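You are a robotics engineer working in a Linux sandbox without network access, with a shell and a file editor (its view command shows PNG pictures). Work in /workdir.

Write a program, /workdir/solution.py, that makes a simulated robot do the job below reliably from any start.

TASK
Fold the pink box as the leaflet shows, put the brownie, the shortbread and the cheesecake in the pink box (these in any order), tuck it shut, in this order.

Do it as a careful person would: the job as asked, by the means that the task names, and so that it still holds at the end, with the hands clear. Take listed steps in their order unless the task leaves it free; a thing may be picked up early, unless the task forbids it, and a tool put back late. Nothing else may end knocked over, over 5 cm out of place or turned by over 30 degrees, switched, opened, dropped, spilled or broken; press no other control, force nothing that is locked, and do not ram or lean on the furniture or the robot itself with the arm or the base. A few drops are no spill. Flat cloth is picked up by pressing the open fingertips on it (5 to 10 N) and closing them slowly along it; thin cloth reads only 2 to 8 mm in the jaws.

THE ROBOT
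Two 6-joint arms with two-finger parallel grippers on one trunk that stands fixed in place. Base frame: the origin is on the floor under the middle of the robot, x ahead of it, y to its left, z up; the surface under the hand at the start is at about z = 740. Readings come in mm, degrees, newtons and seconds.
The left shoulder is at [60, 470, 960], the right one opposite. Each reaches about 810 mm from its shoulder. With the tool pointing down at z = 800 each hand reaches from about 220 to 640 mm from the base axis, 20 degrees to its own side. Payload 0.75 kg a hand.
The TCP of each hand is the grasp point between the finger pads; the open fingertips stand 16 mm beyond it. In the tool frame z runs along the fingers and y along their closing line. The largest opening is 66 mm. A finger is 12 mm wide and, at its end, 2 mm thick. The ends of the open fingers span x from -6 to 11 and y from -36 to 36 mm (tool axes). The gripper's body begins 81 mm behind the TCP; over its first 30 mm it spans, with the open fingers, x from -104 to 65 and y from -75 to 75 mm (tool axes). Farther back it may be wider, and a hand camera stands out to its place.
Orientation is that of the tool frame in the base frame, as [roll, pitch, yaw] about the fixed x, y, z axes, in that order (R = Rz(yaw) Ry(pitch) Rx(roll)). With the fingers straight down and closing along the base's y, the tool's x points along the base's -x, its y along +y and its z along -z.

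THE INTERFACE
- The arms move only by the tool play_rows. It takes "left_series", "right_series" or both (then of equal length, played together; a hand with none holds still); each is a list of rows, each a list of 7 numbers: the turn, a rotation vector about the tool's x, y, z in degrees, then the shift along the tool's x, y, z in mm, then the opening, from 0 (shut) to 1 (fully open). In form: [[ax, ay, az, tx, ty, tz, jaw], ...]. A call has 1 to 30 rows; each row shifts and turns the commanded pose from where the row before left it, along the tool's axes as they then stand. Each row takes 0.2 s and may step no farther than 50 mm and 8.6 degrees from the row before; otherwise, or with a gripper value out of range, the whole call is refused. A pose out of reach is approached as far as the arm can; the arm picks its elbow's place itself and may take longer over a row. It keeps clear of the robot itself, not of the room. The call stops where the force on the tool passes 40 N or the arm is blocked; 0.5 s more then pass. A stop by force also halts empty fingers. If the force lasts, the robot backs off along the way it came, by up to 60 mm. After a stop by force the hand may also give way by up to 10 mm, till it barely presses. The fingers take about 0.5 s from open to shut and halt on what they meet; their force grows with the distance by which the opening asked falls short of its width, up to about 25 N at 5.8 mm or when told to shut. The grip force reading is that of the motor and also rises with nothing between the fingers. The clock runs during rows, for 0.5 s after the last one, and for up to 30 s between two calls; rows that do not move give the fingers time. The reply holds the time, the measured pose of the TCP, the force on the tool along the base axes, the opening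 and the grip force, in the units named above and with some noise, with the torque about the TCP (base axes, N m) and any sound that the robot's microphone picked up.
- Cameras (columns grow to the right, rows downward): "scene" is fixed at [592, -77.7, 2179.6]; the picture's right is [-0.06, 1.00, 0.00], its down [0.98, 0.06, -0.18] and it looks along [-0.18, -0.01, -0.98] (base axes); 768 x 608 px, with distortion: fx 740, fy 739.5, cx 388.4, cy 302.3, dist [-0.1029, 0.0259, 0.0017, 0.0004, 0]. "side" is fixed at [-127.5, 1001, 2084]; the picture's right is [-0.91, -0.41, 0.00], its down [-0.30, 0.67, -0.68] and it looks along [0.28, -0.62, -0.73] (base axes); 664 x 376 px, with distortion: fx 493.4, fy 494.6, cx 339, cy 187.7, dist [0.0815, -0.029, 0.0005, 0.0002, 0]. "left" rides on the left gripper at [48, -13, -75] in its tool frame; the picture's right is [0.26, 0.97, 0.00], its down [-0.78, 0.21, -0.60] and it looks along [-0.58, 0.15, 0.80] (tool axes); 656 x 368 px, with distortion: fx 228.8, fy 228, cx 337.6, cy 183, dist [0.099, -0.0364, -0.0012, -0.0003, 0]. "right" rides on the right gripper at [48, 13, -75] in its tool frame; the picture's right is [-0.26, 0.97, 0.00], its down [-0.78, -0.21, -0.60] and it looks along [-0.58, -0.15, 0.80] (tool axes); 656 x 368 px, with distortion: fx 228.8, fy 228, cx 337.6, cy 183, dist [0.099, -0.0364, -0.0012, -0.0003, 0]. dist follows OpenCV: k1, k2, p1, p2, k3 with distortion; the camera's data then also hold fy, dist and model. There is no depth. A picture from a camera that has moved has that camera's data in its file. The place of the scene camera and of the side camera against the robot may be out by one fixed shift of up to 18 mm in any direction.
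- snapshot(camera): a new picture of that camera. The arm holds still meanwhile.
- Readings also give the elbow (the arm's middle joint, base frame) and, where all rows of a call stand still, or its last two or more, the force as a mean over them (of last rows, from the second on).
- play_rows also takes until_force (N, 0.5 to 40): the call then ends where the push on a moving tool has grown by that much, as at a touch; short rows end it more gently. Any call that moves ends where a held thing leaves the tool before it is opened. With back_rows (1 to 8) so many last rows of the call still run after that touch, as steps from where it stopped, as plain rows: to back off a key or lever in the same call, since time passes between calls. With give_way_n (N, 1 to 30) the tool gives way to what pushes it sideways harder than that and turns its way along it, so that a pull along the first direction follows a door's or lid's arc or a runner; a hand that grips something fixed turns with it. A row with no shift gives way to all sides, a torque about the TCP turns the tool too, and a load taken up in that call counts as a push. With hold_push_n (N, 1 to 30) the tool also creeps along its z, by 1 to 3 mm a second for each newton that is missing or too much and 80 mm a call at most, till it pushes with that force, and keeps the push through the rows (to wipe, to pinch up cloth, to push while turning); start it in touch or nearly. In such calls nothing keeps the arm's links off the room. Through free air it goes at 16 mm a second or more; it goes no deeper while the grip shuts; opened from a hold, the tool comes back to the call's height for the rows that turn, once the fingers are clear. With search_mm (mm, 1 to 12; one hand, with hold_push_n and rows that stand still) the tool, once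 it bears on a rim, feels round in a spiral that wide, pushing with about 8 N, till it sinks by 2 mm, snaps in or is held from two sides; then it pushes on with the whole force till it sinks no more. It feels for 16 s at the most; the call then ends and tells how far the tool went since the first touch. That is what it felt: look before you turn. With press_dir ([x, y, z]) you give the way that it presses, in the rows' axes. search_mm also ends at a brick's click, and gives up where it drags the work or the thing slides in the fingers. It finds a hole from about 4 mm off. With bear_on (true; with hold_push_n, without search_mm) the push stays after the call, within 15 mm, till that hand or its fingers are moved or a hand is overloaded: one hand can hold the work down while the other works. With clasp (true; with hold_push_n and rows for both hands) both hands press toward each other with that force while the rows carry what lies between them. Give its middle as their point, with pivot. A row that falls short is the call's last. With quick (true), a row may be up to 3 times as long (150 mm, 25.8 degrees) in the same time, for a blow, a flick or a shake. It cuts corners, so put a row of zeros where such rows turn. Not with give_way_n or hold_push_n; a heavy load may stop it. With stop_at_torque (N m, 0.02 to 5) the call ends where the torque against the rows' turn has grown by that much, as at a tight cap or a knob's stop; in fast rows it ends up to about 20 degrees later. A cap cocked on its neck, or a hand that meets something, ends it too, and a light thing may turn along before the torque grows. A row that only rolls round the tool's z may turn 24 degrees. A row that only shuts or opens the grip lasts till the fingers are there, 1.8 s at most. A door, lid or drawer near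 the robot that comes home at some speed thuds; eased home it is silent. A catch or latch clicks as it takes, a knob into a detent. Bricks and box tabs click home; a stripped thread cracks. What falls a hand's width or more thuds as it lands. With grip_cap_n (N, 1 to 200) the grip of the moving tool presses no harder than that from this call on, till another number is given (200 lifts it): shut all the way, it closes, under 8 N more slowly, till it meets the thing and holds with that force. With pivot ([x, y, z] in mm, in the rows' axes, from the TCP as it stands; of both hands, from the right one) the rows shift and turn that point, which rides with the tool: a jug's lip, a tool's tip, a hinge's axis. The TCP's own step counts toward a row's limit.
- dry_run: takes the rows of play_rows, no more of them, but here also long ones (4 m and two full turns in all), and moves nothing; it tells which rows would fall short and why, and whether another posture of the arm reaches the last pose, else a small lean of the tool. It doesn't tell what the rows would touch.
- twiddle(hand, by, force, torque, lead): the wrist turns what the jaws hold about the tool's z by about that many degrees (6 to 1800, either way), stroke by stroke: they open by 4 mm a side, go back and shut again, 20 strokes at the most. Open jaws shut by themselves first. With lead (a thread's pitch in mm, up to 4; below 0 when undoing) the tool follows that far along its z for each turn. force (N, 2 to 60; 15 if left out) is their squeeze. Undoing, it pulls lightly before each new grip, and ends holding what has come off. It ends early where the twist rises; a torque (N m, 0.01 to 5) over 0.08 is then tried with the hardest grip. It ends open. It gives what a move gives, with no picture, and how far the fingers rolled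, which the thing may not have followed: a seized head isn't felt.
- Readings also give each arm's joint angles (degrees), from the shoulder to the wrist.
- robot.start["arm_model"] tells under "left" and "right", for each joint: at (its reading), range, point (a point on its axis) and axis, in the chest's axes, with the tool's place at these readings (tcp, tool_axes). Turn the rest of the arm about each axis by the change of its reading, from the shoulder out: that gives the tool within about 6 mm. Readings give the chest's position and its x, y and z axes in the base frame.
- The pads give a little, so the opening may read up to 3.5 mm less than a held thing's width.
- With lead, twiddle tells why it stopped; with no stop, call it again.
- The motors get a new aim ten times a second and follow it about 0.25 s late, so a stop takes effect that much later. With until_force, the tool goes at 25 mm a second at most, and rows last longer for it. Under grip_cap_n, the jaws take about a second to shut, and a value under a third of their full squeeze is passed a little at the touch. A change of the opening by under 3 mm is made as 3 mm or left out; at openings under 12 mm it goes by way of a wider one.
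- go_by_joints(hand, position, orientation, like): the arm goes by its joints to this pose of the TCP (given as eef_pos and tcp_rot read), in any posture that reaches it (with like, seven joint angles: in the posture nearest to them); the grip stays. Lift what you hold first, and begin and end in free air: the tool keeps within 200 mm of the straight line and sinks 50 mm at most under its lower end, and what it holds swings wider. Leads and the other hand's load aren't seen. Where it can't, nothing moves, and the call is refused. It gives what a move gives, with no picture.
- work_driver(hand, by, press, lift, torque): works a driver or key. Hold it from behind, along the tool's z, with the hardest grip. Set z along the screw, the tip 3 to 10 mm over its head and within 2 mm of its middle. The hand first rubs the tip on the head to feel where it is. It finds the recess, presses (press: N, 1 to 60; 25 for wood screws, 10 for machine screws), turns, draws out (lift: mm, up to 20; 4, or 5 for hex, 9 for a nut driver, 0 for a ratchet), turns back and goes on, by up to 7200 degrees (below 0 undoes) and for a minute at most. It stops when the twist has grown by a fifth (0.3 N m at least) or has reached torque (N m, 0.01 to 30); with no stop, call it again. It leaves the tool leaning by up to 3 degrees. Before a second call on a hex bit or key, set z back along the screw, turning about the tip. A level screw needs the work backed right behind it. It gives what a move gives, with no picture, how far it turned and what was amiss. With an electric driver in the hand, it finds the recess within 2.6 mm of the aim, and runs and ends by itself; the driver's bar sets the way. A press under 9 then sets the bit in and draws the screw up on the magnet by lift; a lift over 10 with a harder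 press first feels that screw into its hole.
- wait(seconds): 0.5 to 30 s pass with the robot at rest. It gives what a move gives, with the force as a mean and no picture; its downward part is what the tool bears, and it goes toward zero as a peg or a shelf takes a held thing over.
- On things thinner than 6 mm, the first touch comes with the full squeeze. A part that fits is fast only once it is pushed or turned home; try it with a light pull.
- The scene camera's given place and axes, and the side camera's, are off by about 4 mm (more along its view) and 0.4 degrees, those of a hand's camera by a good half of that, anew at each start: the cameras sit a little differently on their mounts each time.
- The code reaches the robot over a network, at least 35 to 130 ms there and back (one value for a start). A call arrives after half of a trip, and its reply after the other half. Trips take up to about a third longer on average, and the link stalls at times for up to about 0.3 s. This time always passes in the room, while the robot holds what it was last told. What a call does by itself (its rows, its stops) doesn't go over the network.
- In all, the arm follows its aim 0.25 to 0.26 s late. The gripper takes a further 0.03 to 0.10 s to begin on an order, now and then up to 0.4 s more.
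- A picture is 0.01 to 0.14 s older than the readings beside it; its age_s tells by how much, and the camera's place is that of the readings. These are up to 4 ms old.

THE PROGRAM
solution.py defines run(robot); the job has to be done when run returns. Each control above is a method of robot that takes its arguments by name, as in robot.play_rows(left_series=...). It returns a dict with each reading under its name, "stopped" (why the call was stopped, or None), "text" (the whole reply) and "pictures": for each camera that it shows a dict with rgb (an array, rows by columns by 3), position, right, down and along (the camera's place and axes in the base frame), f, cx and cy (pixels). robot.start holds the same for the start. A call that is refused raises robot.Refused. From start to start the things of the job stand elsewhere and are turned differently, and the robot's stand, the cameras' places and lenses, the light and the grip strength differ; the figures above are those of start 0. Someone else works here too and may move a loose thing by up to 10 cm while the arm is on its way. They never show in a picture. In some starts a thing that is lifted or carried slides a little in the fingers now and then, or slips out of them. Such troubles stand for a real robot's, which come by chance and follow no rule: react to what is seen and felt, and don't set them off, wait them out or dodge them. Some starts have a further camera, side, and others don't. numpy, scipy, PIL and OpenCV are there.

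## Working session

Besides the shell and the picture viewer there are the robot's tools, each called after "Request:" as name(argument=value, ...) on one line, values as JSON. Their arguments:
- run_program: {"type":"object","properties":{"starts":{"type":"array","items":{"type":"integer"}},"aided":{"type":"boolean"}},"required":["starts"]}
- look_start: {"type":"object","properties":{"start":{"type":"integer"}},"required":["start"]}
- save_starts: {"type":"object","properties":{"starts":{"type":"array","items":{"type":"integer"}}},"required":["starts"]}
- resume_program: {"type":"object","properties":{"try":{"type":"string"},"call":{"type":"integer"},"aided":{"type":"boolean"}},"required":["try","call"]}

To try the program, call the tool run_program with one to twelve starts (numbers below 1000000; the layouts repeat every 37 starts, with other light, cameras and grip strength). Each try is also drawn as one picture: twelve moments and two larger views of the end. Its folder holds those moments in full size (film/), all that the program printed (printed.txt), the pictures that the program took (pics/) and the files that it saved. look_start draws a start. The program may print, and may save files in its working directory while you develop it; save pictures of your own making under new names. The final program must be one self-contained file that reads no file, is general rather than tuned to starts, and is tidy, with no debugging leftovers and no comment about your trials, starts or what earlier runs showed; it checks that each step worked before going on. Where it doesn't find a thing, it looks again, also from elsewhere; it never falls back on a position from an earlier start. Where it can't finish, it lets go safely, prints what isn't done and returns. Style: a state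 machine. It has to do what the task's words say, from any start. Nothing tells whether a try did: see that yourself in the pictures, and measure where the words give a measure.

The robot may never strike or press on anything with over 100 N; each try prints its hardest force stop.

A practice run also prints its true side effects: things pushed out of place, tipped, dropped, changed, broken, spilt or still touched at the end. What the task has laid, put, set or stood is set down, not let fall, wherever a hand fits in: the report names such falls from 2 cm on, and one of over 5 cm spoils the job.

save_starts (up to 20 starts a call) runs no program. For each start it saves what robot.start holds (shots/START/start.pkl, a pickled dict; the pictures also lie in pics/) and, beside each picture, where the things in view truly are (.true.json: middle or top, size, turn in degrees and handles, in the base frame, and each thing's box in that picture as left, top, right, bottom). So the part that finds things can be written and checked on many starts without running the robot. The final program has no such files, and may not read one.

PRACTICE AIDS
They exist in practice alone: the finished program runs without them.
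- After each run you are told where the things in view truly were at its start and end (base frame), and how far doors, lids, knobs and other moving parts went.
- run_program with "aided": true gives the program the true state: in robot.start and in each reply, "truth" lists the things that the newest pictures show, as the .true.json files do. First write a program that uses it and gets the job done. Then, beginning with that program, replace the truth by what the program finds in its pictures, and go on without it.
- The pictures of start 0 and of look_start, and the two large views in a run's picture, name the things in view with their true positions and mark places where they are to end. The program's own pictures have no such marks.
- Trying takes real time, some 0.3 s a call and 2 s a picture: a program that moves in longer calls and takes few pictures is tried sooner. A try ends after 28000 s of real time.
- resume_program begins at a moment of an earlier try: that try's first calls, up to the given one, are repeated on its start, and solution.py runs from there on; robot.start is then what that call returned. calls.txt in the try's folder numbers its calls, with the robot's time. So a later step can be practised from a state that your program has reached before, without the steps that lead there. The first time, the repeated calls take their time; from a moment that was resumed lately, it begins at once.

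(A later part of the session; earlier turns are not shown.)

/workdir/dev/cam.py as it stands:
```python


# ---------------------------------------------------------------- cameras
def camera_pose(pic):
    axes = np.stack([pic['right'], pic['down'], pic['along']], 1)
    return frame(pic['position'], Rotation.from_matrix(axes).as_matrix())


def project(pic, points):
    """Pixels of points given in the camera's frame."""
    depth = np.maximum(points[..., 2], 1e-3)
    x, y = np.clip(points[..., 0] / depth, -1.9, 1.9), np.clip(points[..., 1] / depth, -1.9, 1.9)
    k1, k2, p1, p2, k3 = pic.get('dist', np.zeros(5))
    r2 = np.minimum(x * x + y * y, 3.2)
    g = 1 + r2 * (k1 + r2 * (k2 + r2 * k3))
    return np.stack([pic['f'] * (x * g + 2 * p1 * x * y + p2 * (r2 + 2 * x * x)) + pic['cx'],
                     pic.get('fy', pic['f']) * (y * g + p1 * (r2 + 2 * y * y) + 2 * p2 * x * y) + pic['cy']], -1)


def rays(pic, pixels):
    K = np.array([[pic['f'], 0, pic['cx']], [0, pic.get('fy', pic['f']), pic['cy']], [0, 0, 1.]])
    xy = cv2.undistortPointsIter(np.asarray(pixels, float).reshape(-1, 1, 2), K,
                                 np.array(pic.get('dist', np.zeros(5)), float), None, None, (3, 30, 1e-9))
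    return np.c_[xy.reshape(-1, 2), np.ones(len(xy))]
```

```bash
cd /workdir; ls dev; wc -l dev/*.py; cat dev/xf.py
```

```text
a1.py
a2.py
a3.py
a4.py
base.py
box.py
cam.py
coll.py
devtools.py
dq.py
dr.py
dy.py
e1.py
e10.py
e2.py
e3.py
e4.py
e5.py
e6.py
e7.py
e8.py
e9.py
f1.py
f2.py
f3.py
f4.py
f5.py
f6.py
f7.py
f8.py
f9.py
flat.py
geo.py
kin.py
kinlib.py
lib0.py
med.py
mk.sh
mock.py
mont.py
opt.py
rect.py
rig.py
s1.py
s2.py
s3.py
s4.py
s5.py
s6.py
s7.py
top.py
vis0.py
xf.py
xp.py
   12 dev/a1.py
   37 dev/a2.py
   15 dev/a3.py
   15 dev/a4.py
  167 dev/base.py
   67 dev/box.py
   24 dev/cam.py
   31 dev/coll.py
   40 dev/devtools.py
   10 dev/dq.py
   12 dev/dr.py
    9 dev/dy.py
   16 dev/e1.py
   19 dev/e10.py
   18 dev/e2.py
   21 dev/e3.py
   31 dev/e4.py
   20 dev/e5.py
   25 dev/e6.py
   30 dev/e7.py
   30 dev/e8.py
   20 dev/e9.py
   14 dev/f1.py
    8 dev/f2.py
   15 dev/f3.py
    8 dev/f4.py
    8 dev/f5.py
    9 dev/f6.py
    9 dev/f7.py
    7 dev/f8.py
   14 dev/f9.py
   70 dev/flat.py
   26 dev/geo.py
   12 dev/kin.py
   18 dev/kinlib.py
   64 dev/lib0.py
   33 dev/med.py
   33 dev/mock.py
   14 dev/mont.py
   43 dev/opt.py
   17 dev/rect.py
  131 dev/rig.py
   39 dev/s1.py
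   35 dev/s2.py
   23 dev/s3.py
   18 dev/s4.py
   31 dev/s5.py
   13 dev/s6.py
   16 dev/s7.py
   17 dev/top.py
   72 dev/vis0.py
  171 dev/xf.py
   14 dev/xp.py
 1671 total
TN = {'far side':'LS','near side':'RS','front':'FW','rim':'WT','inner':'IW','back':'BW','lid':'LID','flap':'FL','far wing':'LW','near wing':'RW','far front ear':'lf','far back ear':'lb','near front ear':'rf','near back ear':'rb'}
def tang(name): return ang(TN[name]) or 0.
def tbox():
    t = [t for t in rb.truth if t['name'] == 'pink box'][0]
    return frame([*t['centre'][:2], 740], Rz(t['yaw']-90))
def lift_off(*arms, up=80):
    g.move({a: [a.goal, shifted(a.goal, [0, 0, 10])] for a in arms}, step=7)
    g.move({a: [shifted(a.goal, [0, 0, up])] for a in arms})
class Crease:
    def __init__(s, name, along, ls, beta, w=None, roll=8):
        p = PANELS[name]; s.name = name; s.n = -p.out; s.w = w or ((p.outline-p.pivot[:2])@p.out[:2]).max()
        s.h = p.pivot*[1, 1, 0]+along*np.array([abs(s.n[1]), abs(s.n[0]), 0]); s.ls = ls; s.beta = beta; s.roll = roll
        s.looks = heading(s.n)-90*ls
    def pose(s, d, z, jaw=1.): return B @ hand(s.h-s.n*d+Z*z, s.looks, s.beta, s.roll*s.ls, -s.ls*33*jaw)
    def force(s, a, rad, tan): return B[:3, :3] @ (s.n*(rad*cos(a)+tan*sin(a))+Z*(-rad*sin(a)+tan*cos(a)))
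    def edge(s, a, rad=5., tan=2.): return (s.pose(s.w*cos(a), s.w*sin(a)), 1, s.force(a, rad, tan))
    def arc(s, a, r, tan=3.5, jaw=1.): return (s.pose(r*cos(a)+1.5*sin(a), 1.5+r*sin(a), jaw), jaw, s.force(a, 0, tan))
    def at(s, arm):
        p = apply(inv(B)@arm.pose, [np.interp(s.beta, (-4, 4), CHISEL), -s.ls*arm.width/2, 0])-s.h
        return np.array([-p@s.n, p[2]])
def retruth(pic=True):
    global B
    if pic: g.picture("scene")
    if type(rb._r).__name__ == "M" and "B" in globals(): return
    T = {t['name']: t for t in rb.truth}; t = T['pink box']; c = np.array(t['centre'][:2], float); a = t['yaw']-90
    if 'pink box lid' in T and abs(T['pink box lid'].get('now', 0)) < 2 and abs(T.get('pink box back wall', {}).get('now', 0)) < 2: a = a+wrap(heading(c-T['pink box lid']['centre'][:2])-a)/2
    B = frame([c[0]+1.5, c[1]-.5, 740], Rz(a))
def std(x, y): return frame([x, y, 740], Rz(90))
def planar(T): return frame([T[0, 3], T[1, 3], 740], Rz(heading(T[:, 0])))
def hold(H, uv, looks, lean, to=None, force=22, z=3, jaw=1., up=70):
    global B
    h0 = hand([*uv, z], looks, lean); T = lambda h, B_: shifted(B_@h0, [0, 0, h]); tip = np.r_[CHISEL[1], 0, 0]
    g.travel({H: [(T(up, B), jaw), T(12, B)]})
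    g.move({H: [T(1, B), (T(0, B), jaw, (0, 0, -9))]}, step=4)
    def flat(): return frame(np.r_[apply(H.pose, tip)[:2], 740], Rz(heading(H.pose[:, 1])))
    rel = inv(flat())@B; aim = B
    if to is not None:
        aim = to
        for k in range(3):
            d = apply(to, [*uv, 0])-apply(B, [*uv, 0]); f = 4*d/max(norm(d), 10)-9*Z
            g.move({H: [(H.goal, jaw, f), (T(0, aim), jaw, f)]}, step=12, turn=2); B = flat()@rel
            e = untwist(inv(B)@to); print('  drag left', e[[0, 1, 5]], angles(rb.truth).split('|')[1], B[:2, 3])
            if norm(e[:2]) < 5 and abs(e[5]) < 1.5: break
            aim = to@inv(B)@aim
    g.move({H: [(T(0, B), jaw, (0, 0, -force))]}, step=4); B = flat()@rel
def prise(A, name, along, ls, beta, top=30, cap=12, press=25, bias=6., w=None, turn=4, inside=9, wait=0, soft=None):
    c = Crease(name, along, ls, beta, w); span = min(62, c.w+inside); j = span/66
    def P(roll, out=0., z=0.): return B @ hand(c.h-c.n*(c.w+out)+Z*z, c.looks, beta, roll*ls, -ls*span/2)
    def Q(roll, z=0.): return B @ hand(c.h+c.n*(span-c.w+3)+Z*(3+z), c.looks, beta, roll*ls, ls*span/2)
    g.travel({A: [(P(6, 8, 70), j), P(6, 8, 12)]})
    g.move({A: [P(6, 8, 1), (P(6, 8), j, (0, 0, -3)), (P(6, -3), j, c.force(0, 3, -3)), (Q(3.3), j, c.force(0, 3, -6)), (Q(3.3), j, c.force(0, 3, -press))]}, step=4)
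    f = c.force(0, bias, -press)
    g.move({A: [(Q(3.3), 0, f)]*3+[(Q(r), 0, f) for r in np.arange(3, -1, -.25)]}, step=50, grip_cap_n=cap); w0 = A.width
    if soft: g.move({A: [(Q(-10), max(0, w0-10)/66, f)]}, turn=turn)
    for t in np.arange(top, 15, -8)[::-1]:
        g.move({A: [(Q(-t), max(0, w0-10)/66, f)]}, turn=turn, grip_cap_n=soft or cap); print('%d: w %.1f %s F %s' % (t, A.width, (tang('rim'), tang(name)), (B[:3, :3].T@A.force).round()), end='; ')
    if wait: g.take(rb.wait(seconds=wait))
    print(name, 'prise w', w0, A.width, g.reply[A.name+'_gripper_force'], 'ang', tang(name), 'F', B[:3, :3].T@A.force)
    g.move({A: [(Q(-top), None, (0, 0, -6)), (Q(-top), 1, (0, 0, -3)), (Q(-top), 1, (0, 0, -3)), (Q(-top, 6), 1), Q(-top/2, 50)]}, step=12); rep('prised')
def push_over(A, name, along, ls, beta, top, a0=10., roll=10, pre=7., wait=10, log=True):
    c = Crease(name, along, ls, beta, roll=roll); w = c.w; phi = roll+6; r = w-13
    g.travel({A: [(c.pose(w+7, 70), 1.), c.pose(w+7, 12)]})
    g.move({A: [c.pose(w+7, 1), (c.pose(w-2, 1), 1, c.force(0, pre, 0))]}, step=4); print(' in', c.at(A), tang(name), end='; ')
    def pt(a):
        j = np.interp(a, (25, 60), (1, .5))
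        if a >= 90-phi: return c.arc(a, r, 4.5, j)
        m = min((w*sin(a)-1)/cos(phi), 13)
        return (c.pose(w*cos(a)-m*sin(phi)+1, w*sin(a)-m*cos(phi), j), j, c.force(a, np.interp(a, (20, 60), (pre, 2)), 3.2))
    way = [pt(a) for a in np.arange(a0+4, top+1, 4)]
    for part in ((way[:4], way[4:9], way[9:16], way[16:]) if log else (way,)):
        g.move({A: part}, step=10); print(c.at(A), tang(name), end='; ')
    g.take(rb.wait(seconds=wait)); print(' held', tang(name))
    g.move({A: [c.arc(a, r, 0, .5) for a in range(int(top)-10, 60, -10)]+[c.pose(18, 70, .5)]}, step=14); rep('rest')
def swing(a, T, A=None):
    q0, q1 = a.ik(a.goal if A is None else A), a.ik(T); n = int(abs(q1-q0).max()/6)+1
    return [a.fk(q0+(q1-q0)*t) for t in np.arange(1, n+1)/n]
def home(*arms):
    g.travel({a: swing(a, tool([330, -250*a.side, 900], 0)) for a in arms})
def on_panel(p, down, flip, beta=0.):
    """Fingertips at p of the flat blank, pointing along `down`, closing across the card."""
    z = Rz(beta)@np.r_[down, 0.]; y = flip*Z
    return frame(np.r_[p, 1.5], np.stack([np.cross(y, z), y, z], 1))@frame((-4, 0, 0))
def ear(A, name, top=138, r=36, depth=22, wait=10):
    t = PANELS[name].out[0]; sd = -1 if 'far' in name else 1; side = PANELS[name].parent; wall = 85.; a0 = tang(name)
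    def P(a, flip, up=0.): return B@unfolded({side: wall, name: a})[name]@on_panel((t*(93.2+r), sd*(141-depth+up)), (0, -sd), *flip)
    room = {f: min(A.room(P(a, f, up)) for a in (a0, 45, 90, top) for up in (0, 70))-abs(f[1])/10 for f in [(k, b) for k in (1, -1) for b in (-16, -8, 0, 8, 16)]}; f = max(room, key=room.get); print('#', name, f, room[f])
    say = lambda: print('%s %s yaw %.1f w %.1f' % (tang(name), tang(side), heading(tbox()[:, 0]), A.width), end='; ')
    g.travel({A: [(T, .45) for T in swing(A, P(a0, f, 70))]+[P(a0, f, 30)]})
    g.move({A: [P(a0, f), (P(a0, f), 0)]}, step=10, rest=2, grip_cap_n=200); say()
    for lo, hi in ((a0, top+1),):
        g.move({A: [P(a, f) for a in np.arange(lo, hi, 6)]}, step=12)
    g.take(rb.wait(seconds=wait)); say(); rest = .62*top-4
    g.move({A: [P(a, f) for a in np.arange(top-7, rest, -7)]+[P(rest, f), (P(rest, f), .35), P(rest, f), P(rest, f, 35), P(rest, f, 70)]}, step=14); rep('rest')
def scoop(A, name, along, ls, beta, a0, rho=15, top=135, wait=10, span=44, lag=0., deep=24, to=None, fw=None, flat=None):
    c = Crease(name, along, ls, beta); w = c.w if name != 'inner' else 48.9; phi = 90-rho; mv = [0]
    E = lambda a: np.array([cos(a), sin(a)])
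    def edge(a):
        if fw is None: return w*E(a)+(0, 1.5)
        f = np.interp(a, (a0, top-lag), fw) if not mv[0] else fw[1]*np.interp(a, (0, top-lag, 170), (0, 1, 0)); return 51.1*E(f)+6.7*E((a+f)/2)+w*E(a)+(-57.8, 1.5)
    Bt = lambda a: between(B, B if to is None else to, max(mv[0], np.clip((a-phi)/(top-phi-15), 0, 1)))
    def H(p, a, y=0., B_=None): return (B if B_ is None else B_) @ hand(c.h-c.n*p[0]+Z*p[1], c.looks, beta, (90-a)*ls, -ls*y)
    def O(d, z, g_): return (H((d, z), phi, g_/2), g_/66)
    e = edge(a0)+1.5*E(a0-90); depth = min(deep, e[1]/sin(phi)); d0, z0 = e-depth*E(phi)+(0, .5)
    def G(a, dz=0.): return H(edge(a-lag)-depth*E(a)+(0, dz), a, 0, Bt(a))
    say = lambda t: print(t, 'w', A.width, 'a', tang(name) if fw is None else [tang(n) for n in ('front', 'rim', 'inner')], end='; ')
    dn = (0, 0, -1.5*(z0 < 1)); out = e[0]+12
    g.travel({A: [(T, span/66) for T in swing(A, O(out, e[1]+35, span)[0])]+[O(out, 12+z0, span)]})
    g.move({A: [O(out, z0+.5, span), O(out-2, z0, span)+(dn,), O(d0-4, z0, span)+(dn,)]}, step=4); say('in')
    g.move({A: [O(d0-4, z0, g_) for g_ in np.arange(span-4, 19, -4)]}, step=10, grip_cap_n=200)
    P0 = A.goal
    g.move({A: [(between(P0, G(phi), t), max(0, 20*(1-1.5*t))/66) for t in np.arange(.125, 1.01, .125)]}, step=10, rest=2); say('shut')
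    g.move({A: [G(a) for a in np.arange(phi, top, 5)]+[G(top)]}, step=10); say('top'); mv[0] = 1
    if flat:
        Be = Bt(top); f1 = min(top, 133-.9*(flat-152)); g1 = max(12.5, 3+depth*sin(flat-f1))
        def Pz(a, f, g_, push=0.): return (H(edge(a)-depth*E(a)+1.5*E(a-90), f, g_/2, Be), g_/66, (0, 0, -push))
        g.move({A: [(Pz(top+4, top, 3)[0], 0, (0, 0, -6)), (Pz(top+8, top, 12.5)[0], 12.5/66, (0, 0, -6))]}, step=12, rest=2); say('open')
        g.move({A: [Pz(top+8+(flat-top-8)*t, top+(f1-top)*t, 12.5+(g1-12.5)*t, 6) for t in np.arange(0, 1.01, .125)]}, step=10); say('flat')
        g.take(rb.wait(seconds=wait)); say('held'); rest = .62*flat-4
        g.move({A: [(G(a), g1/66) for a in np.r_[np.arange(top, rest, -7), rest]]+[(G(rest), .4), G(rest), G(rest, 30), G(rest, 50)]}, step=14); rep('rest'); return
    g.take(rb.wait(seconds=wait)); say('held')
    rest = .62*(top-lag)-4+lag-(8 if fw else 0)
    g.move({A: [G(a) for a in np.arange(top-7, rest, -7)]+[G(rest), (G(rest), .4), G(rest), G(rest, 30), G(rest, 50)]}, step=14); rep('rest')
def carry(A, name, along, ls, beta, to, a=None, deep=24):
    global B
    c = Crease(name, along, ls, beta); a = a or tang(name) or 82; r = c.w-deep
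    def G(r): return B @ hand(c.h-c.n*r*cos(a)+Z*(1.5+r*sin(a)), c.looks, beta, (90-a)*ls)
    g.travel({A: [(G(r+70), .45), G(r)]})
    g.move({A: [(G(r), 0)]}, rest=2, grip_cap_n=200); w = A.width; B = to
    g.move({A: [G(r)]}, step=16, turn=3); g.settle(A)
    g.move({A: [(G(r), .4), G(r), G(r+40), G(r+70)]}, step=14); print('carried w', w, end=' ')
def fold(A, name, pr, sc, goal=78, to=None):
    if pr: prise(A, name, *pr); look(A)
    for k in range(3):
        a = tang(name) or 10
        if a > goal: break
        lag = np.interp(a, (8, 14, 25), (25, 15, 0))
        scoop(A, name, *sc, a, rho=np.interp(a, (45, 75), (15, 5)), top=140, lag=lag, wait=10 if a > 40 else 2, to=to); look(A)
def look(A): home(A); retruth()
E2 = lambda a: np.array([cos(a), sin(a)])
def sect(p, roll, y=0., v=55., beta=0., ls=-1):
    """Hand across the front; p = (u, z) of the finger that is y toward +u from the middle; roll > 0 leans the hand's top toward +u."""
    return B @ hand([p[0], v, p[1]], 180-90*ls, beta, roll*ls, -ls*y)
def fsay(t, A): print(t, where(A, (4, 0, 0))[[0, 2]], 'w', A.width, 'F', (B[:3, :3].T@A.force).round(), [tang(n) for n in ('front', 'rim', 'inner', 'near side', 'near front ear', 'far front ear')], angles(rb.truth).split('|')[1], end=';\n')
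def lift_front(A, top=50, beta=2, depth=22, abs_top=102):
    f0, t0 = tang('front'), tang('rim')+tang('inner')
    def G(f, a, up=0.): return sect(np.array([96.6, 1.5])+57.8*E2(f)+(48.9-depth+up)*E2(a), 90-a, beta=beta)
    g.travel({A: [(T, .45) for T in swing(A, G(f0, f0+t0, 60))]+[G(f0, f0+t0, 25)]})
    g.move({A: [G(f0, f0+t0), (G(f0, f0+t0), 0)]}, step=10, rest=2, grip_cap_n=200); fsay('grip', A)
    aa = lambda f: np.interp(f, (f0, top), (f0+t0, abs_top))
    g.move({A: [(G(f, aa(f)), 0, F(-3*sin(f), 0, 3*cos(f))) for f in np.arange(f0, top+1, 5)]}, step=10); fsay('lifted', A)
    g.take(rb.wait(seconds=4)); fr = .62*top-8
    g.move({A: [G(fr, fr+t0), (G(fr, fr+t0), .4), G(fr, fr+t0), G(fr, fr+t0, 45)]}, step=10); fsay('rest', A)
def lock_front(A, beta=2, rho=38):
    f0 = tang('front') or 20
    def Bp(f, r=46): return np.array([96.6, 1.5])+r*E2(f)+1.5*E2(f-90)
    def S(b, roll, g_, f=None): return (sect(b, roll, g_/2, beta=beta), g_/66, f)
    out = np.array([96.6+58*cos(f0)+12, max(1, 58*sin(f0)-16)])
    g.travel({A: [(T, 1.) for T in swing(A, S(out+(15, 75), rho, 66)[0])]+[S(out+(15, 30), rho, 66)]})
    g.move({A: [S(out+(6, 0), rho, 66), S(Bp(f0-8), rho, 66)]}, step=8); fsay('under', A)
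    for lo, hi in ((f0-3, 92),):
        g.move({A: [S(Bp(f), rho, 66, F(-3*sin(f), 0, 3*cos(f))) for f in np.arange(lo, hi, 4)]}, step=8); fsay('up', A)
    def both(a, b, f=None):
        d = np.array(b, float)-a; return S(b, heading([d[0], -d[1]]), norm(d), f)
    g.move({A: [both((64, 78), (97.5, 48), F(-3, 0, 0))]*3}, step=8); fsay('over', A)
    g.move({A: [both((62, 58), (97.5, 44), F(-3, 0, -3))]}, step=5, turn=3); fsay('level', A)
    g.move({A: [both((64, 40), (98, 38), F(-2, 0, -6))]}, step=4, turn=3); fsay('down', A)
    g.move({A: [both((72, 28), (98.5, 28), F(-1, 0, -6))]}, step=2); fsay('down', A)
    g.take(rb.wait(seconds=4)); fsay('wait', A)
    g.move({A: [(sect((93.5, 24), 0, beta=beta), 0, F(0, 0, -4))]}, step=3, rest=6); fsay('shut', A)
    for k in range(3): g.take(rb.wait(seconds=4)); fsay('held', A)
    g.move({A: [(A.goal, .4), A.goal, sect((93.5, 90), 0, beta=beta)]}, step=10); fsay('free', A)
```

```bash
cd /workdir; cat dev/f9.py; cat dev/xp.py; cat dev/mk.sh; cat dev/box.py
```

```text
def run(robot):
    global B
    begin(robot, '036_start23/ck_a.pkl')
    retruth()
    carry(R, 'near side', -40, -1, 0, std(405, -140)); look(R)
    scoop(R, 'near side', -60, -1, 0, 82, rho=5, top=136, flat=152, to=std(380, -150)); look(R)
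    scoop(R, 'far side', -40, 1, 0, 81, rho=5, top=136, flat=152, to=std(380, -225)); look(R)
    checkpoint('s', rb, g, B)
    for n in ('far back ear', 'near back ear', 'near front ear', 'far front ear'):
        ear(R, n, top=146); look(R)
    carry(R, 'near side', 0, -1, 0, std(360, -250)); look(R)
    checkpoint('c', rb, g, B)
    prise(R, 'inner', 0, -1, 0, w=48.9, top=44, wait=3, soft=6); look(R)
    checkpoint('a', rb, g, B); rb.dump()
def begin(robot, ck):
    global rb, g, L, R, B
    rb = Spy(robot); g = Rig(rb); rb.rig = g; L, R = g.left, g.right
    B = restore('/workdir/runs/'+ck, rb, g)
    return rb
def bt(p, jh, lh=0., lean=0., at=(4, 0, 0)):
    return B @ tool(p, jh, lh, lean) @ frame(-np.array(at, float))
def where(a, at=(4, 0, 0)): return apply(inv(B) @ a.pose, at)
def rep(tag, a=None, at=(4, 0, 0)):
    print(rb.n, tag, '' if a is None else '%s want %s F %s w %.1f' % (where(a, at), apply(inv(B)@a.goal, at), B[:3, :3].T@a.force, a.width), angles(rb.truth))
def F(u, v, z): return B[:3, :3] @ np.array([u, v, z], float)
def ang(n='LS'):
    for t in rb.truth:
        if 'now' in t and SHORT[t['name'][9:]] == n: return t['now']
#!/bin/bash
cd /workdir/dev; cat base.py cam.py rig.py box.py flat.py devtools.py "$@" > ../solution.py; python3 -m py_compile ../solution.py


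# ---------------------------------------------------------------- the box
# Box frame: origin under the middle of the base, u (x) toward the front wall, v (y) across, z up.
TABLE = 740.
CARD = 3.


def mirrored(half):
    return half + [(u, -v) for u, v in half[::-1]]


class Panel:
    """A flat piece of the blank. It turns up about a crease through `pivot`, from which it lies toward `out`."""

    def __init__(self, parent, pivot, out, outline):
        self.parent, self.pivot, self.out = parent, np.r_[pivot, CARD / 2], np.r_[out, 0.]
        self.outline = np.array(outline, float)
        if cv2.contourArea(self.outline.astype(np.float32), True) < 0:
            self.outline = self.outline[::-1]

    def hinge(self, angle):
        return frame(self.pivot) @ frame(R=rotm(angle * np.cross(self.out, Z))) @ frame(-self.pivot)


def blank():
    panels = {
        'base': Panel(None, (0, 0), (0, 0), mirrored([(96.6, 91.5), (-96.6, 91.5)])),
        'front': Panel('base', (96.6, 0), (1, 0), mirrored([(147.7, 92), (96.6, 92)])),
        'rim': Panel('front', (147.7, 0), (1, 0), mirrored([(154.4, 88.5), (147.7, 88.5)])),
        'inner': Panel('rim', (154.4, 0), (1, 0), mirrored([(203.3, 32.5), (206.3, 34.5), (206.3, 66), (203.3, 68),
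                                                            (203.3, 86), (154.4, 88.5)])),
        'back': Panel('base', (-96.6, 0), (-1, 0), mirrored([(-96.6, 92), (-147.7, 92)])),
        'lid': Panel('back', (-147.7, 0), (-1, 0), mirrored([(-147.7, 87.2), (-331, 87.2)])),
        'flap': Panel('lid', (-331, 0), (-1, 0), mirrored([(-331, 83), (-374.5, 70.5)]))}
    for name, s in (('far', -1), ('near', 1)):
        panels[name + ' side'] = Panel('base', (0, 91.5 * s), (0, s), np.array(
            [(93.2, 91.5), (93.2, 142.7), (-93.2, 142.7), (-93.2, 91.5)]) * (1, s))
        panels[name + ' wing'] = Panel('lid', (0, 87.2 * s), (0, s), np.array(
            [(-155, 87.2), (-156, 95), (-162, 105), (-178, 118), (-202, 130.5), (-308, 130.5), (-325, 87.2)]) * (1, s))
        for end, t in (('front', 1), ('back', -1)):
            panels['%s %s ear' % (name, end)] = Panel(name + ' side', (93.2 * t, 0), (t, 0), np.array(
                [(93.2, 94.5), (152.3, 94.5), (152.3, 131), (132.5, 141), (93.2, 141)]) * (t, s))
    return panels


PANELS = blank()


def unfolded(angles):
    """Where each panel lies in the box frame, for these crease angles."""
    poses = {}
    for name, panel in PANELS.items():
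        poses[name] = poses[panel.parent] @ panel.hinge(angles.get(name, 0.)) if panel.parent else np.eye(4)
    return poses


# ---------------------------------------------------------------- hand poses at the box
CHISEL = (-2., 10.3)                        # a fingertip's edge, along the tool's x


def hand(p, looks, lean=0., roll=0., y=0.):
    """Pose with the lowest fingertip corner at p. The camera looks toward the heading `looks`; the fingers point
    `lean` degrees toward that heading and `roll` degrees to its left; the finger is `y` left of the middle."""
    R = Rz(looks) @ rotm([roll, 0, 0]) @ Ry(-lean) @ np.diag([-1., 1, -1])
    x = np.interp(lean, (-4, 4), CHISEL)
    return frame(p, R) @ frame((-x, -y, 0))
```

```bash
cd /workdir; cat dev/base.py dev/rig.py
```

```text
import re

import numpy as np
import cv2
from scipy.optimize import least_squares
from scipy.spatial.transform import Rotation

# ---------------------------------------------------------------- geometry
inv = np.linalg.inv
norm = np.linalg.norm
HANDS = ('left', 'right')
X, Y, Z = np.eye(3)


def rotm(degrees):
    return Rotation.from_rotvec(np.radians(degrees)).as_matrix()


def rotvec(R):
    return np.degrees(Rotation.from_matrix(R).as_rotvec())


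def cos(a):
    return np.cos(np.radians(a))


def sin(a):
    return np.sin(np.radians(a))


def heading(v):
    return np.degrees(np.arctan2(v[1], v[0]))


def wrap(a, period=360.):
    return (a + period / 2) % period - period / 2


def Ry(a):
    c, s = cos(a), sin(a)
    return np.array([[c, 0, s], [0, 1, 0], [-s, 0, c]])


def Rz(a):
    c, s = cos(a), sin(a)
    return np.array([[c, -s, 0], [s, c, 0], [0, 0, 1]])


def frame(p=(0, 0, 0), R=np.eye(3)):
    T = np.eye(4)
    T[:3, :3], T[:3, 3] = R, p
    return T


def apply(T, points):
    return np.asarray(points, float) @ T[:3, :3].T + T[:3, 3]


def twist(x):
    return frame(x[:3], rotm(x[3:]))


def untwist(T):
    return np.r_[T[:3, 3], rotvec(T[:3, :3])]


def shifted(T, d):
    return frame(d) @ T


def between(A, B, t):
    return frame(A[:3, 3] + t * (B[:3, 3] - A[:3, 3]), A[:3, :3] @ rotm(t * rotvec(A[:3, :3].T @ B[:3, :3])))


def tool(p, jaw_heading, lean_heading=0., lean=0.):
    """Fingertip pose at p. The hand camera looks toward jaw_heading (the jaws close across that),
    and the fingers point `lean` degrees off straight down, toward lean_heading."""
    R = Rz(lean_heading) @ Ry(-lean) @ Rz(jaw_heading - lean_heading) @ np.diag([-1., 1, -1])
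    return frame(p, R)


# ---------------------------------------------------------------- arms
TIP = 16.                                   # fingertips beyond the TCP
UPPER, FORE, WRIST = np.array([59.5, 0, 300.]), 300., 199.7 + TIP
Q_MIN = np.array([-175., -104, 2, -175, -105, -175])
Q_MAX = np.array([175., 70, 178, 175, 126, 175])
FRICTION = np.array([.22, .6, .48, .2, .2, .2])      # dead band of each joint, degrees
STIFFNESS = np.array([90., 280, 240, 55, 100, 20])      # N m / rad
MAX_JAW = 66.


class Arm:
    """Kinematics of one arm, with the offsets between its motors' readings and its true joints."""

    def __init__(self, name):
        self.name = name
        self.side = 1. if name == 'right' else -1.
        self.shoulder = np.array([60., -470 * self.side, 960.])
        self.offset = np.zeros(6)
        self.mount = None                   # camera in the fingertip frame
        self.given_mount = None
        self.aim = None                     # pose last commanded, in the motors' terms
        self.goal = None                    # true pose last wanted
        self.lead = np.zeros(6)             # how far the aim runs ahead, against friction
        self.bias = np.zeros(6)
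        self.jaw = 1.
        self.push = np.zeros(3)             # force that the fingertips are to press with
        self.q = None

    def fk(self, q):
        turn = Rz(self.side * q[0])
        fore = turn @ Ry(q[1] + q[2])
        R = fore @ Rz(self.side * q[3]) @ Ry(q[4]) @ Rz(self.side * q[5])
        return frame(self.shoulder + turn @ Ry(q[1]) @ UPPER + FORE * fore[:, 2] + WRIST * R[:, 2], R)

    def ik(self, T):
        w = T[:3, 3] - WRIST * T[:3, 2] - self.shoulder
        r, upper = np.hypot(w[0], w[1]), norm(UPPER)
        c = (w @ w - upper ** 2 - FORE ** 2) / (2 * upper * FORE)
        if abs(c) > 1:
            return None
        bend, crank = np.arccos(c), np.arctan2(UPPER[0], UPPER[2])
        lift = np.arctan2(r, w[2]) - np.arctan2(FORE * np.sin(bend), upper + FORE * np.cos(bend))
        q1, q2, q3 = heading(w), np.degrees(lift - crank), np.degrees(bend + crank)
        W = (Rz(q1) @ Ry(q2 + q3)).T @ T[:3, :3]
        q5 = np.degrees(np.arccos(np.clip(W[2, 2], -1, 1)))
        return np.array([self.side * q1, q2, q3, self.side * heading(W[:2, 2]), q5,
                         self.side * heading([-W[2, 0], W[2, 1]])])

    def jacobian(self, q):
        """Fingertip millimetres per joint degree."""
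        p = self.fk(q)[:3, 3]
        return np.stack([(self.fk(q + .01 * e)[:3, 3] - p) / .01 for e in np.eye(6)], 1)

    def wind_up(self, q, force):
        """Degrees by which the joints' aims must run ahead to press with this force."""
        if not np.any(force):
            return np.zeros(6)
        return np.degrees(np.degrees(self.jacobian(q).T @ force) / 1000 / STIFFNESS)

    def force_of(self, q, ahead):
        """Force that the motors add at the fingertips where their aims run this far ahead."""
        R = self.fk(q)[:3, :3]
        turns = np.stack([rotvec(self.fk(q + .01 * e)[:3, :3] @ R.T) / .01 for e in np.eye(6)], 1)
        J = np.vstack([np.degrees(self.jacobian(q)) / 1000, turns])
        return np.linalg.solve(J.T, STIFFNESS * np.radians(ahead))[:3]

    def room(self, T):
        """Degrees to the nearest joint limit or singular posture; negative where T is out of reach."""
        q = self.ik(T)
        if q is None:
            return -99.
        q = q - self.offset
        return min((q - Q_MIN).min(), (Q_MAX - q).min(), (q[2] - 20) / 2, (q[4] - 8) / 2, 130 - abs(q[3]))

    def read(self, reply):
        R = Rotation.from_euler('xyz', reply[self.name + '_tcp_rot'], degrees=True).as_matrix()
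        self.reading = frame(reply[self.name + '_eef_pos'], R) @ frame((0, 0, TIP))
        q = self.ik(self.reading)
        self.q = np.delete(np.array(reply[self.name + '_joint angles'], float), 2) if q is None else q
        self.width = reply[self.name + '_grip_width']
        self.force = np.array(reply[self.name + '_force'], float)
        self.torque = np.array(reply[self.name + '_ft_torque'], float)

    @property
    def pose(self):
        return self.fk(self.q + self.offset)


class Trouble(Exception):
    """A step could not be done."""


class Rig:
    """Moves both arms through true fingertip poses, and takes pictures."""

    def __init__(self, robot):
        self.robot = robot
        self.arms = {name: Arm(name) for name in HANDS}
        self.left, self.right = self.arms['left'], self.arms['right']
        self.take(robot.start)
        for arm in self.arms.values():
            arm.aim, arm.goal, arm.jaw = arm.reading, arm.pose, min(1., arm.width / MAX_JAW)
            if arm.name in robot.start.get('pictures', {}):
                arm.mount = arm.given_mount = inv(arm.reading) @ camera_pose(robot.start['pictures'][arm.name])

    def take(self, reply):
        self.reply = reply
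        for arm in self.arms.values():
            arm.read(reply)

    def picture(self, camera):
        return self.robot.snapshot(camera=camera)['pictures'][camera]

    @staticmethod
    def sampled(arm, way, step, turn):
        """The way cut into short steps. Its points are poses, or (pose, opening) or (pose, opening, force)."""
        A, jaw_a, push_a, out = arm.goal, arm.jaw, arm.push, []
        for point in way:
            B, jaw_b, push_b = ((point if isinstance(point, tuple) else (point,)) + (None, None))[:3]
            jaw_b = jaw_a if jaw_b is None else jaw_b
            push_b = np.zeros(3) if push_b is None else np.asarray(push_b, float)
            tcp = frame((0, 0, -TIP))
            far = max(norm((B - A)[:3, 3]), norm(((B - A) @ tcp)[:3, 3]), norm(push_b - push_a))
            n = int(max(1, np.ceil(far / step - 1e-6), np.ceil(norm(rotvec(A[:3, :3].T @ B[:3, :3])) / turn - 1e-6)))
            out += [(between(A, B, t), jaw_a + (jaw_b - jaw_a) * t, push_a + (push_b - push_a) * t)
                    for t in np.arange(1, n + 1) / n]
            A, jaw_a, push_a = B, jaw_b, push_b
        return out

    @staticmethod
    def aims(arm, path):
        """Motor aims for the path: each joint's aim leads by its dead band in the way it moves."""
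        q_was, lead, out = arm.ik(arm.goal), arm.lead, []
        for T, jaw, push in path:
            q = arm.ik(T)
            if q is None or (q - arm.offset > Q_MAX - 1).any() or (q - arm.offset < Q_MIN + 1).any():
                raise Trouble('the %s arm cannot reach %s' % (arm.name, np.round(T[:3, 3])))
            lead = np.clip(lead + 4 * (q - q_was), -FRICTION, FRICTION)
            firm = np.clip((-push[2] - 8) / 10, 0, 1)
            force = push - firm * arm.force_of(q, lead)[2] * Z if firm else push
            out.append((arm.fk(q - arm.offset + arm.bias + lead + arm.wind_up(q, force)), jaw, T, lead, push))
            q_was = q
        return out

    def play(self, plans, **options):
        """Sends the aims as rows. False if a call was stopped by force."""
        count = max(len(plan) for plan in plans.values())
        todo = [{arm: plan[min(i, len(plan) - 1)] for arm, plan in plans.items()} for i in range(count)]
        while todo:
            series, reached = {arm.name + '_series': [] for arm in plans}, []
            while len(reached) < 30 and len(todo) > (reached[-1] if reached else 0):
                i = reached[-1] if reached else 0
                size = max(np.max(norm(self.row(arm.aim, todo[i][arm][0], 0)[:6].reshape(2, 3), axis=1) / (8.4, 48))
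                           for arm in plans)
                n = max(1, int(np.ceil(size)))
                for arm in plans:
                    aim, arm.jaw, arm.goal, arm.lead, arm.push = todo[i][arm]
                    aim = between(arm.aim, aim, 1 / n)
                    series[arm.name + '_series'].append(self.row(arm.aim, aim, arm.jaw).tolist())
                    arm.aim = aim
                reached.append(i + (n == 1))
            self.take(self.robot.play_rows(**series, **options))
            stopped = self.reply['stopped']
            if stopped and 'left the tool' in stopped and not options.get('laden'):
                row = re.search(r'row (\d+)', stopped)
                for arm in plans:
                    arm.aim = arm.reading
                todo = todo[min(reached[int(row.group(1)) - 1] if row else reached[-1], len(todo) - 1):]
            elif stopped or 'out of reach' in self.reply['text']:
                self.lost(plans)
                return False
            else:
                todo = todo[reached[-1]:]
        return True

    def lost(self, arms):
        print('   STOP', self.reply['stopped'], [l for l in self.reply['text'].split('\n') if 'reach' in l])
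        for arm in arms:
            arm.aim, arm.goal, arm.lead, arm.push = arm.reading, arm.pose, np.zeros(6), np.zeros(3)

    @staticmethod
    def row(A, B, jaw):
        tcp = frame((0, 0, -TIP))
        D = inv(A @ tcp) @ B @ tcp
        return np.r_[rotvec(D[:3, :3]), D[:3, 3], np.clip(jaw, 0, 1)]

    def move(self, ways, step=32., turn=7., rest=0, **options):
        """Each arm follows its way; `step` and `turn` are the most per row."""
        plans = {}
        for arm, way in ways.items():
            path = self.sampled(arm, way, step, turn)
            plans[arm] = self.aims(arm, path + path[-1:] * rest)
        return self.play(plans, **options)

    def travel(self, ways, **options):
        """A move that ends in free air; what it misses its goal by corrects the later aims."""
        done = self.move(ways, **options)
        if done:
            for arm in ways:
                arm.bias = arm.bias + .5 * np.clip(arm.ik(arm.goal) - arm.offset - arm.q, -1.5, 1.5)
        return done

    def settle(self, *arms, within=1., tries=3):
        """Takes up what is left between goal and true pose, in free air."""
        for _ in range(tries):
            plans = {}
            for arm in arms:
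                if norm((arm.goal - arm.pose)[:3, 3]) > within:
                    wanted = arm.ik(arm.goal) - arm.offset
                    miss = wanted - arm.q
                    same = (miss * arm.lead > 0) & (abs(arm.lead) > .8 * FRICTION)
                    lead = np.where(abs(miss) > .07, np.sign(miss) * FRICTION * .85, arm.lead * .7)
                    arm.bias = arm.bias + np.where(same, .6, .25) * np.clip(miss, -1, 1)
                    plans[arm] = [(arm.fk(wanted + arm.bias + lead), arm.jaw, arm.goal, lead, arm.push)] * 2
            if not plans:
                return
            self.play(plans)
```

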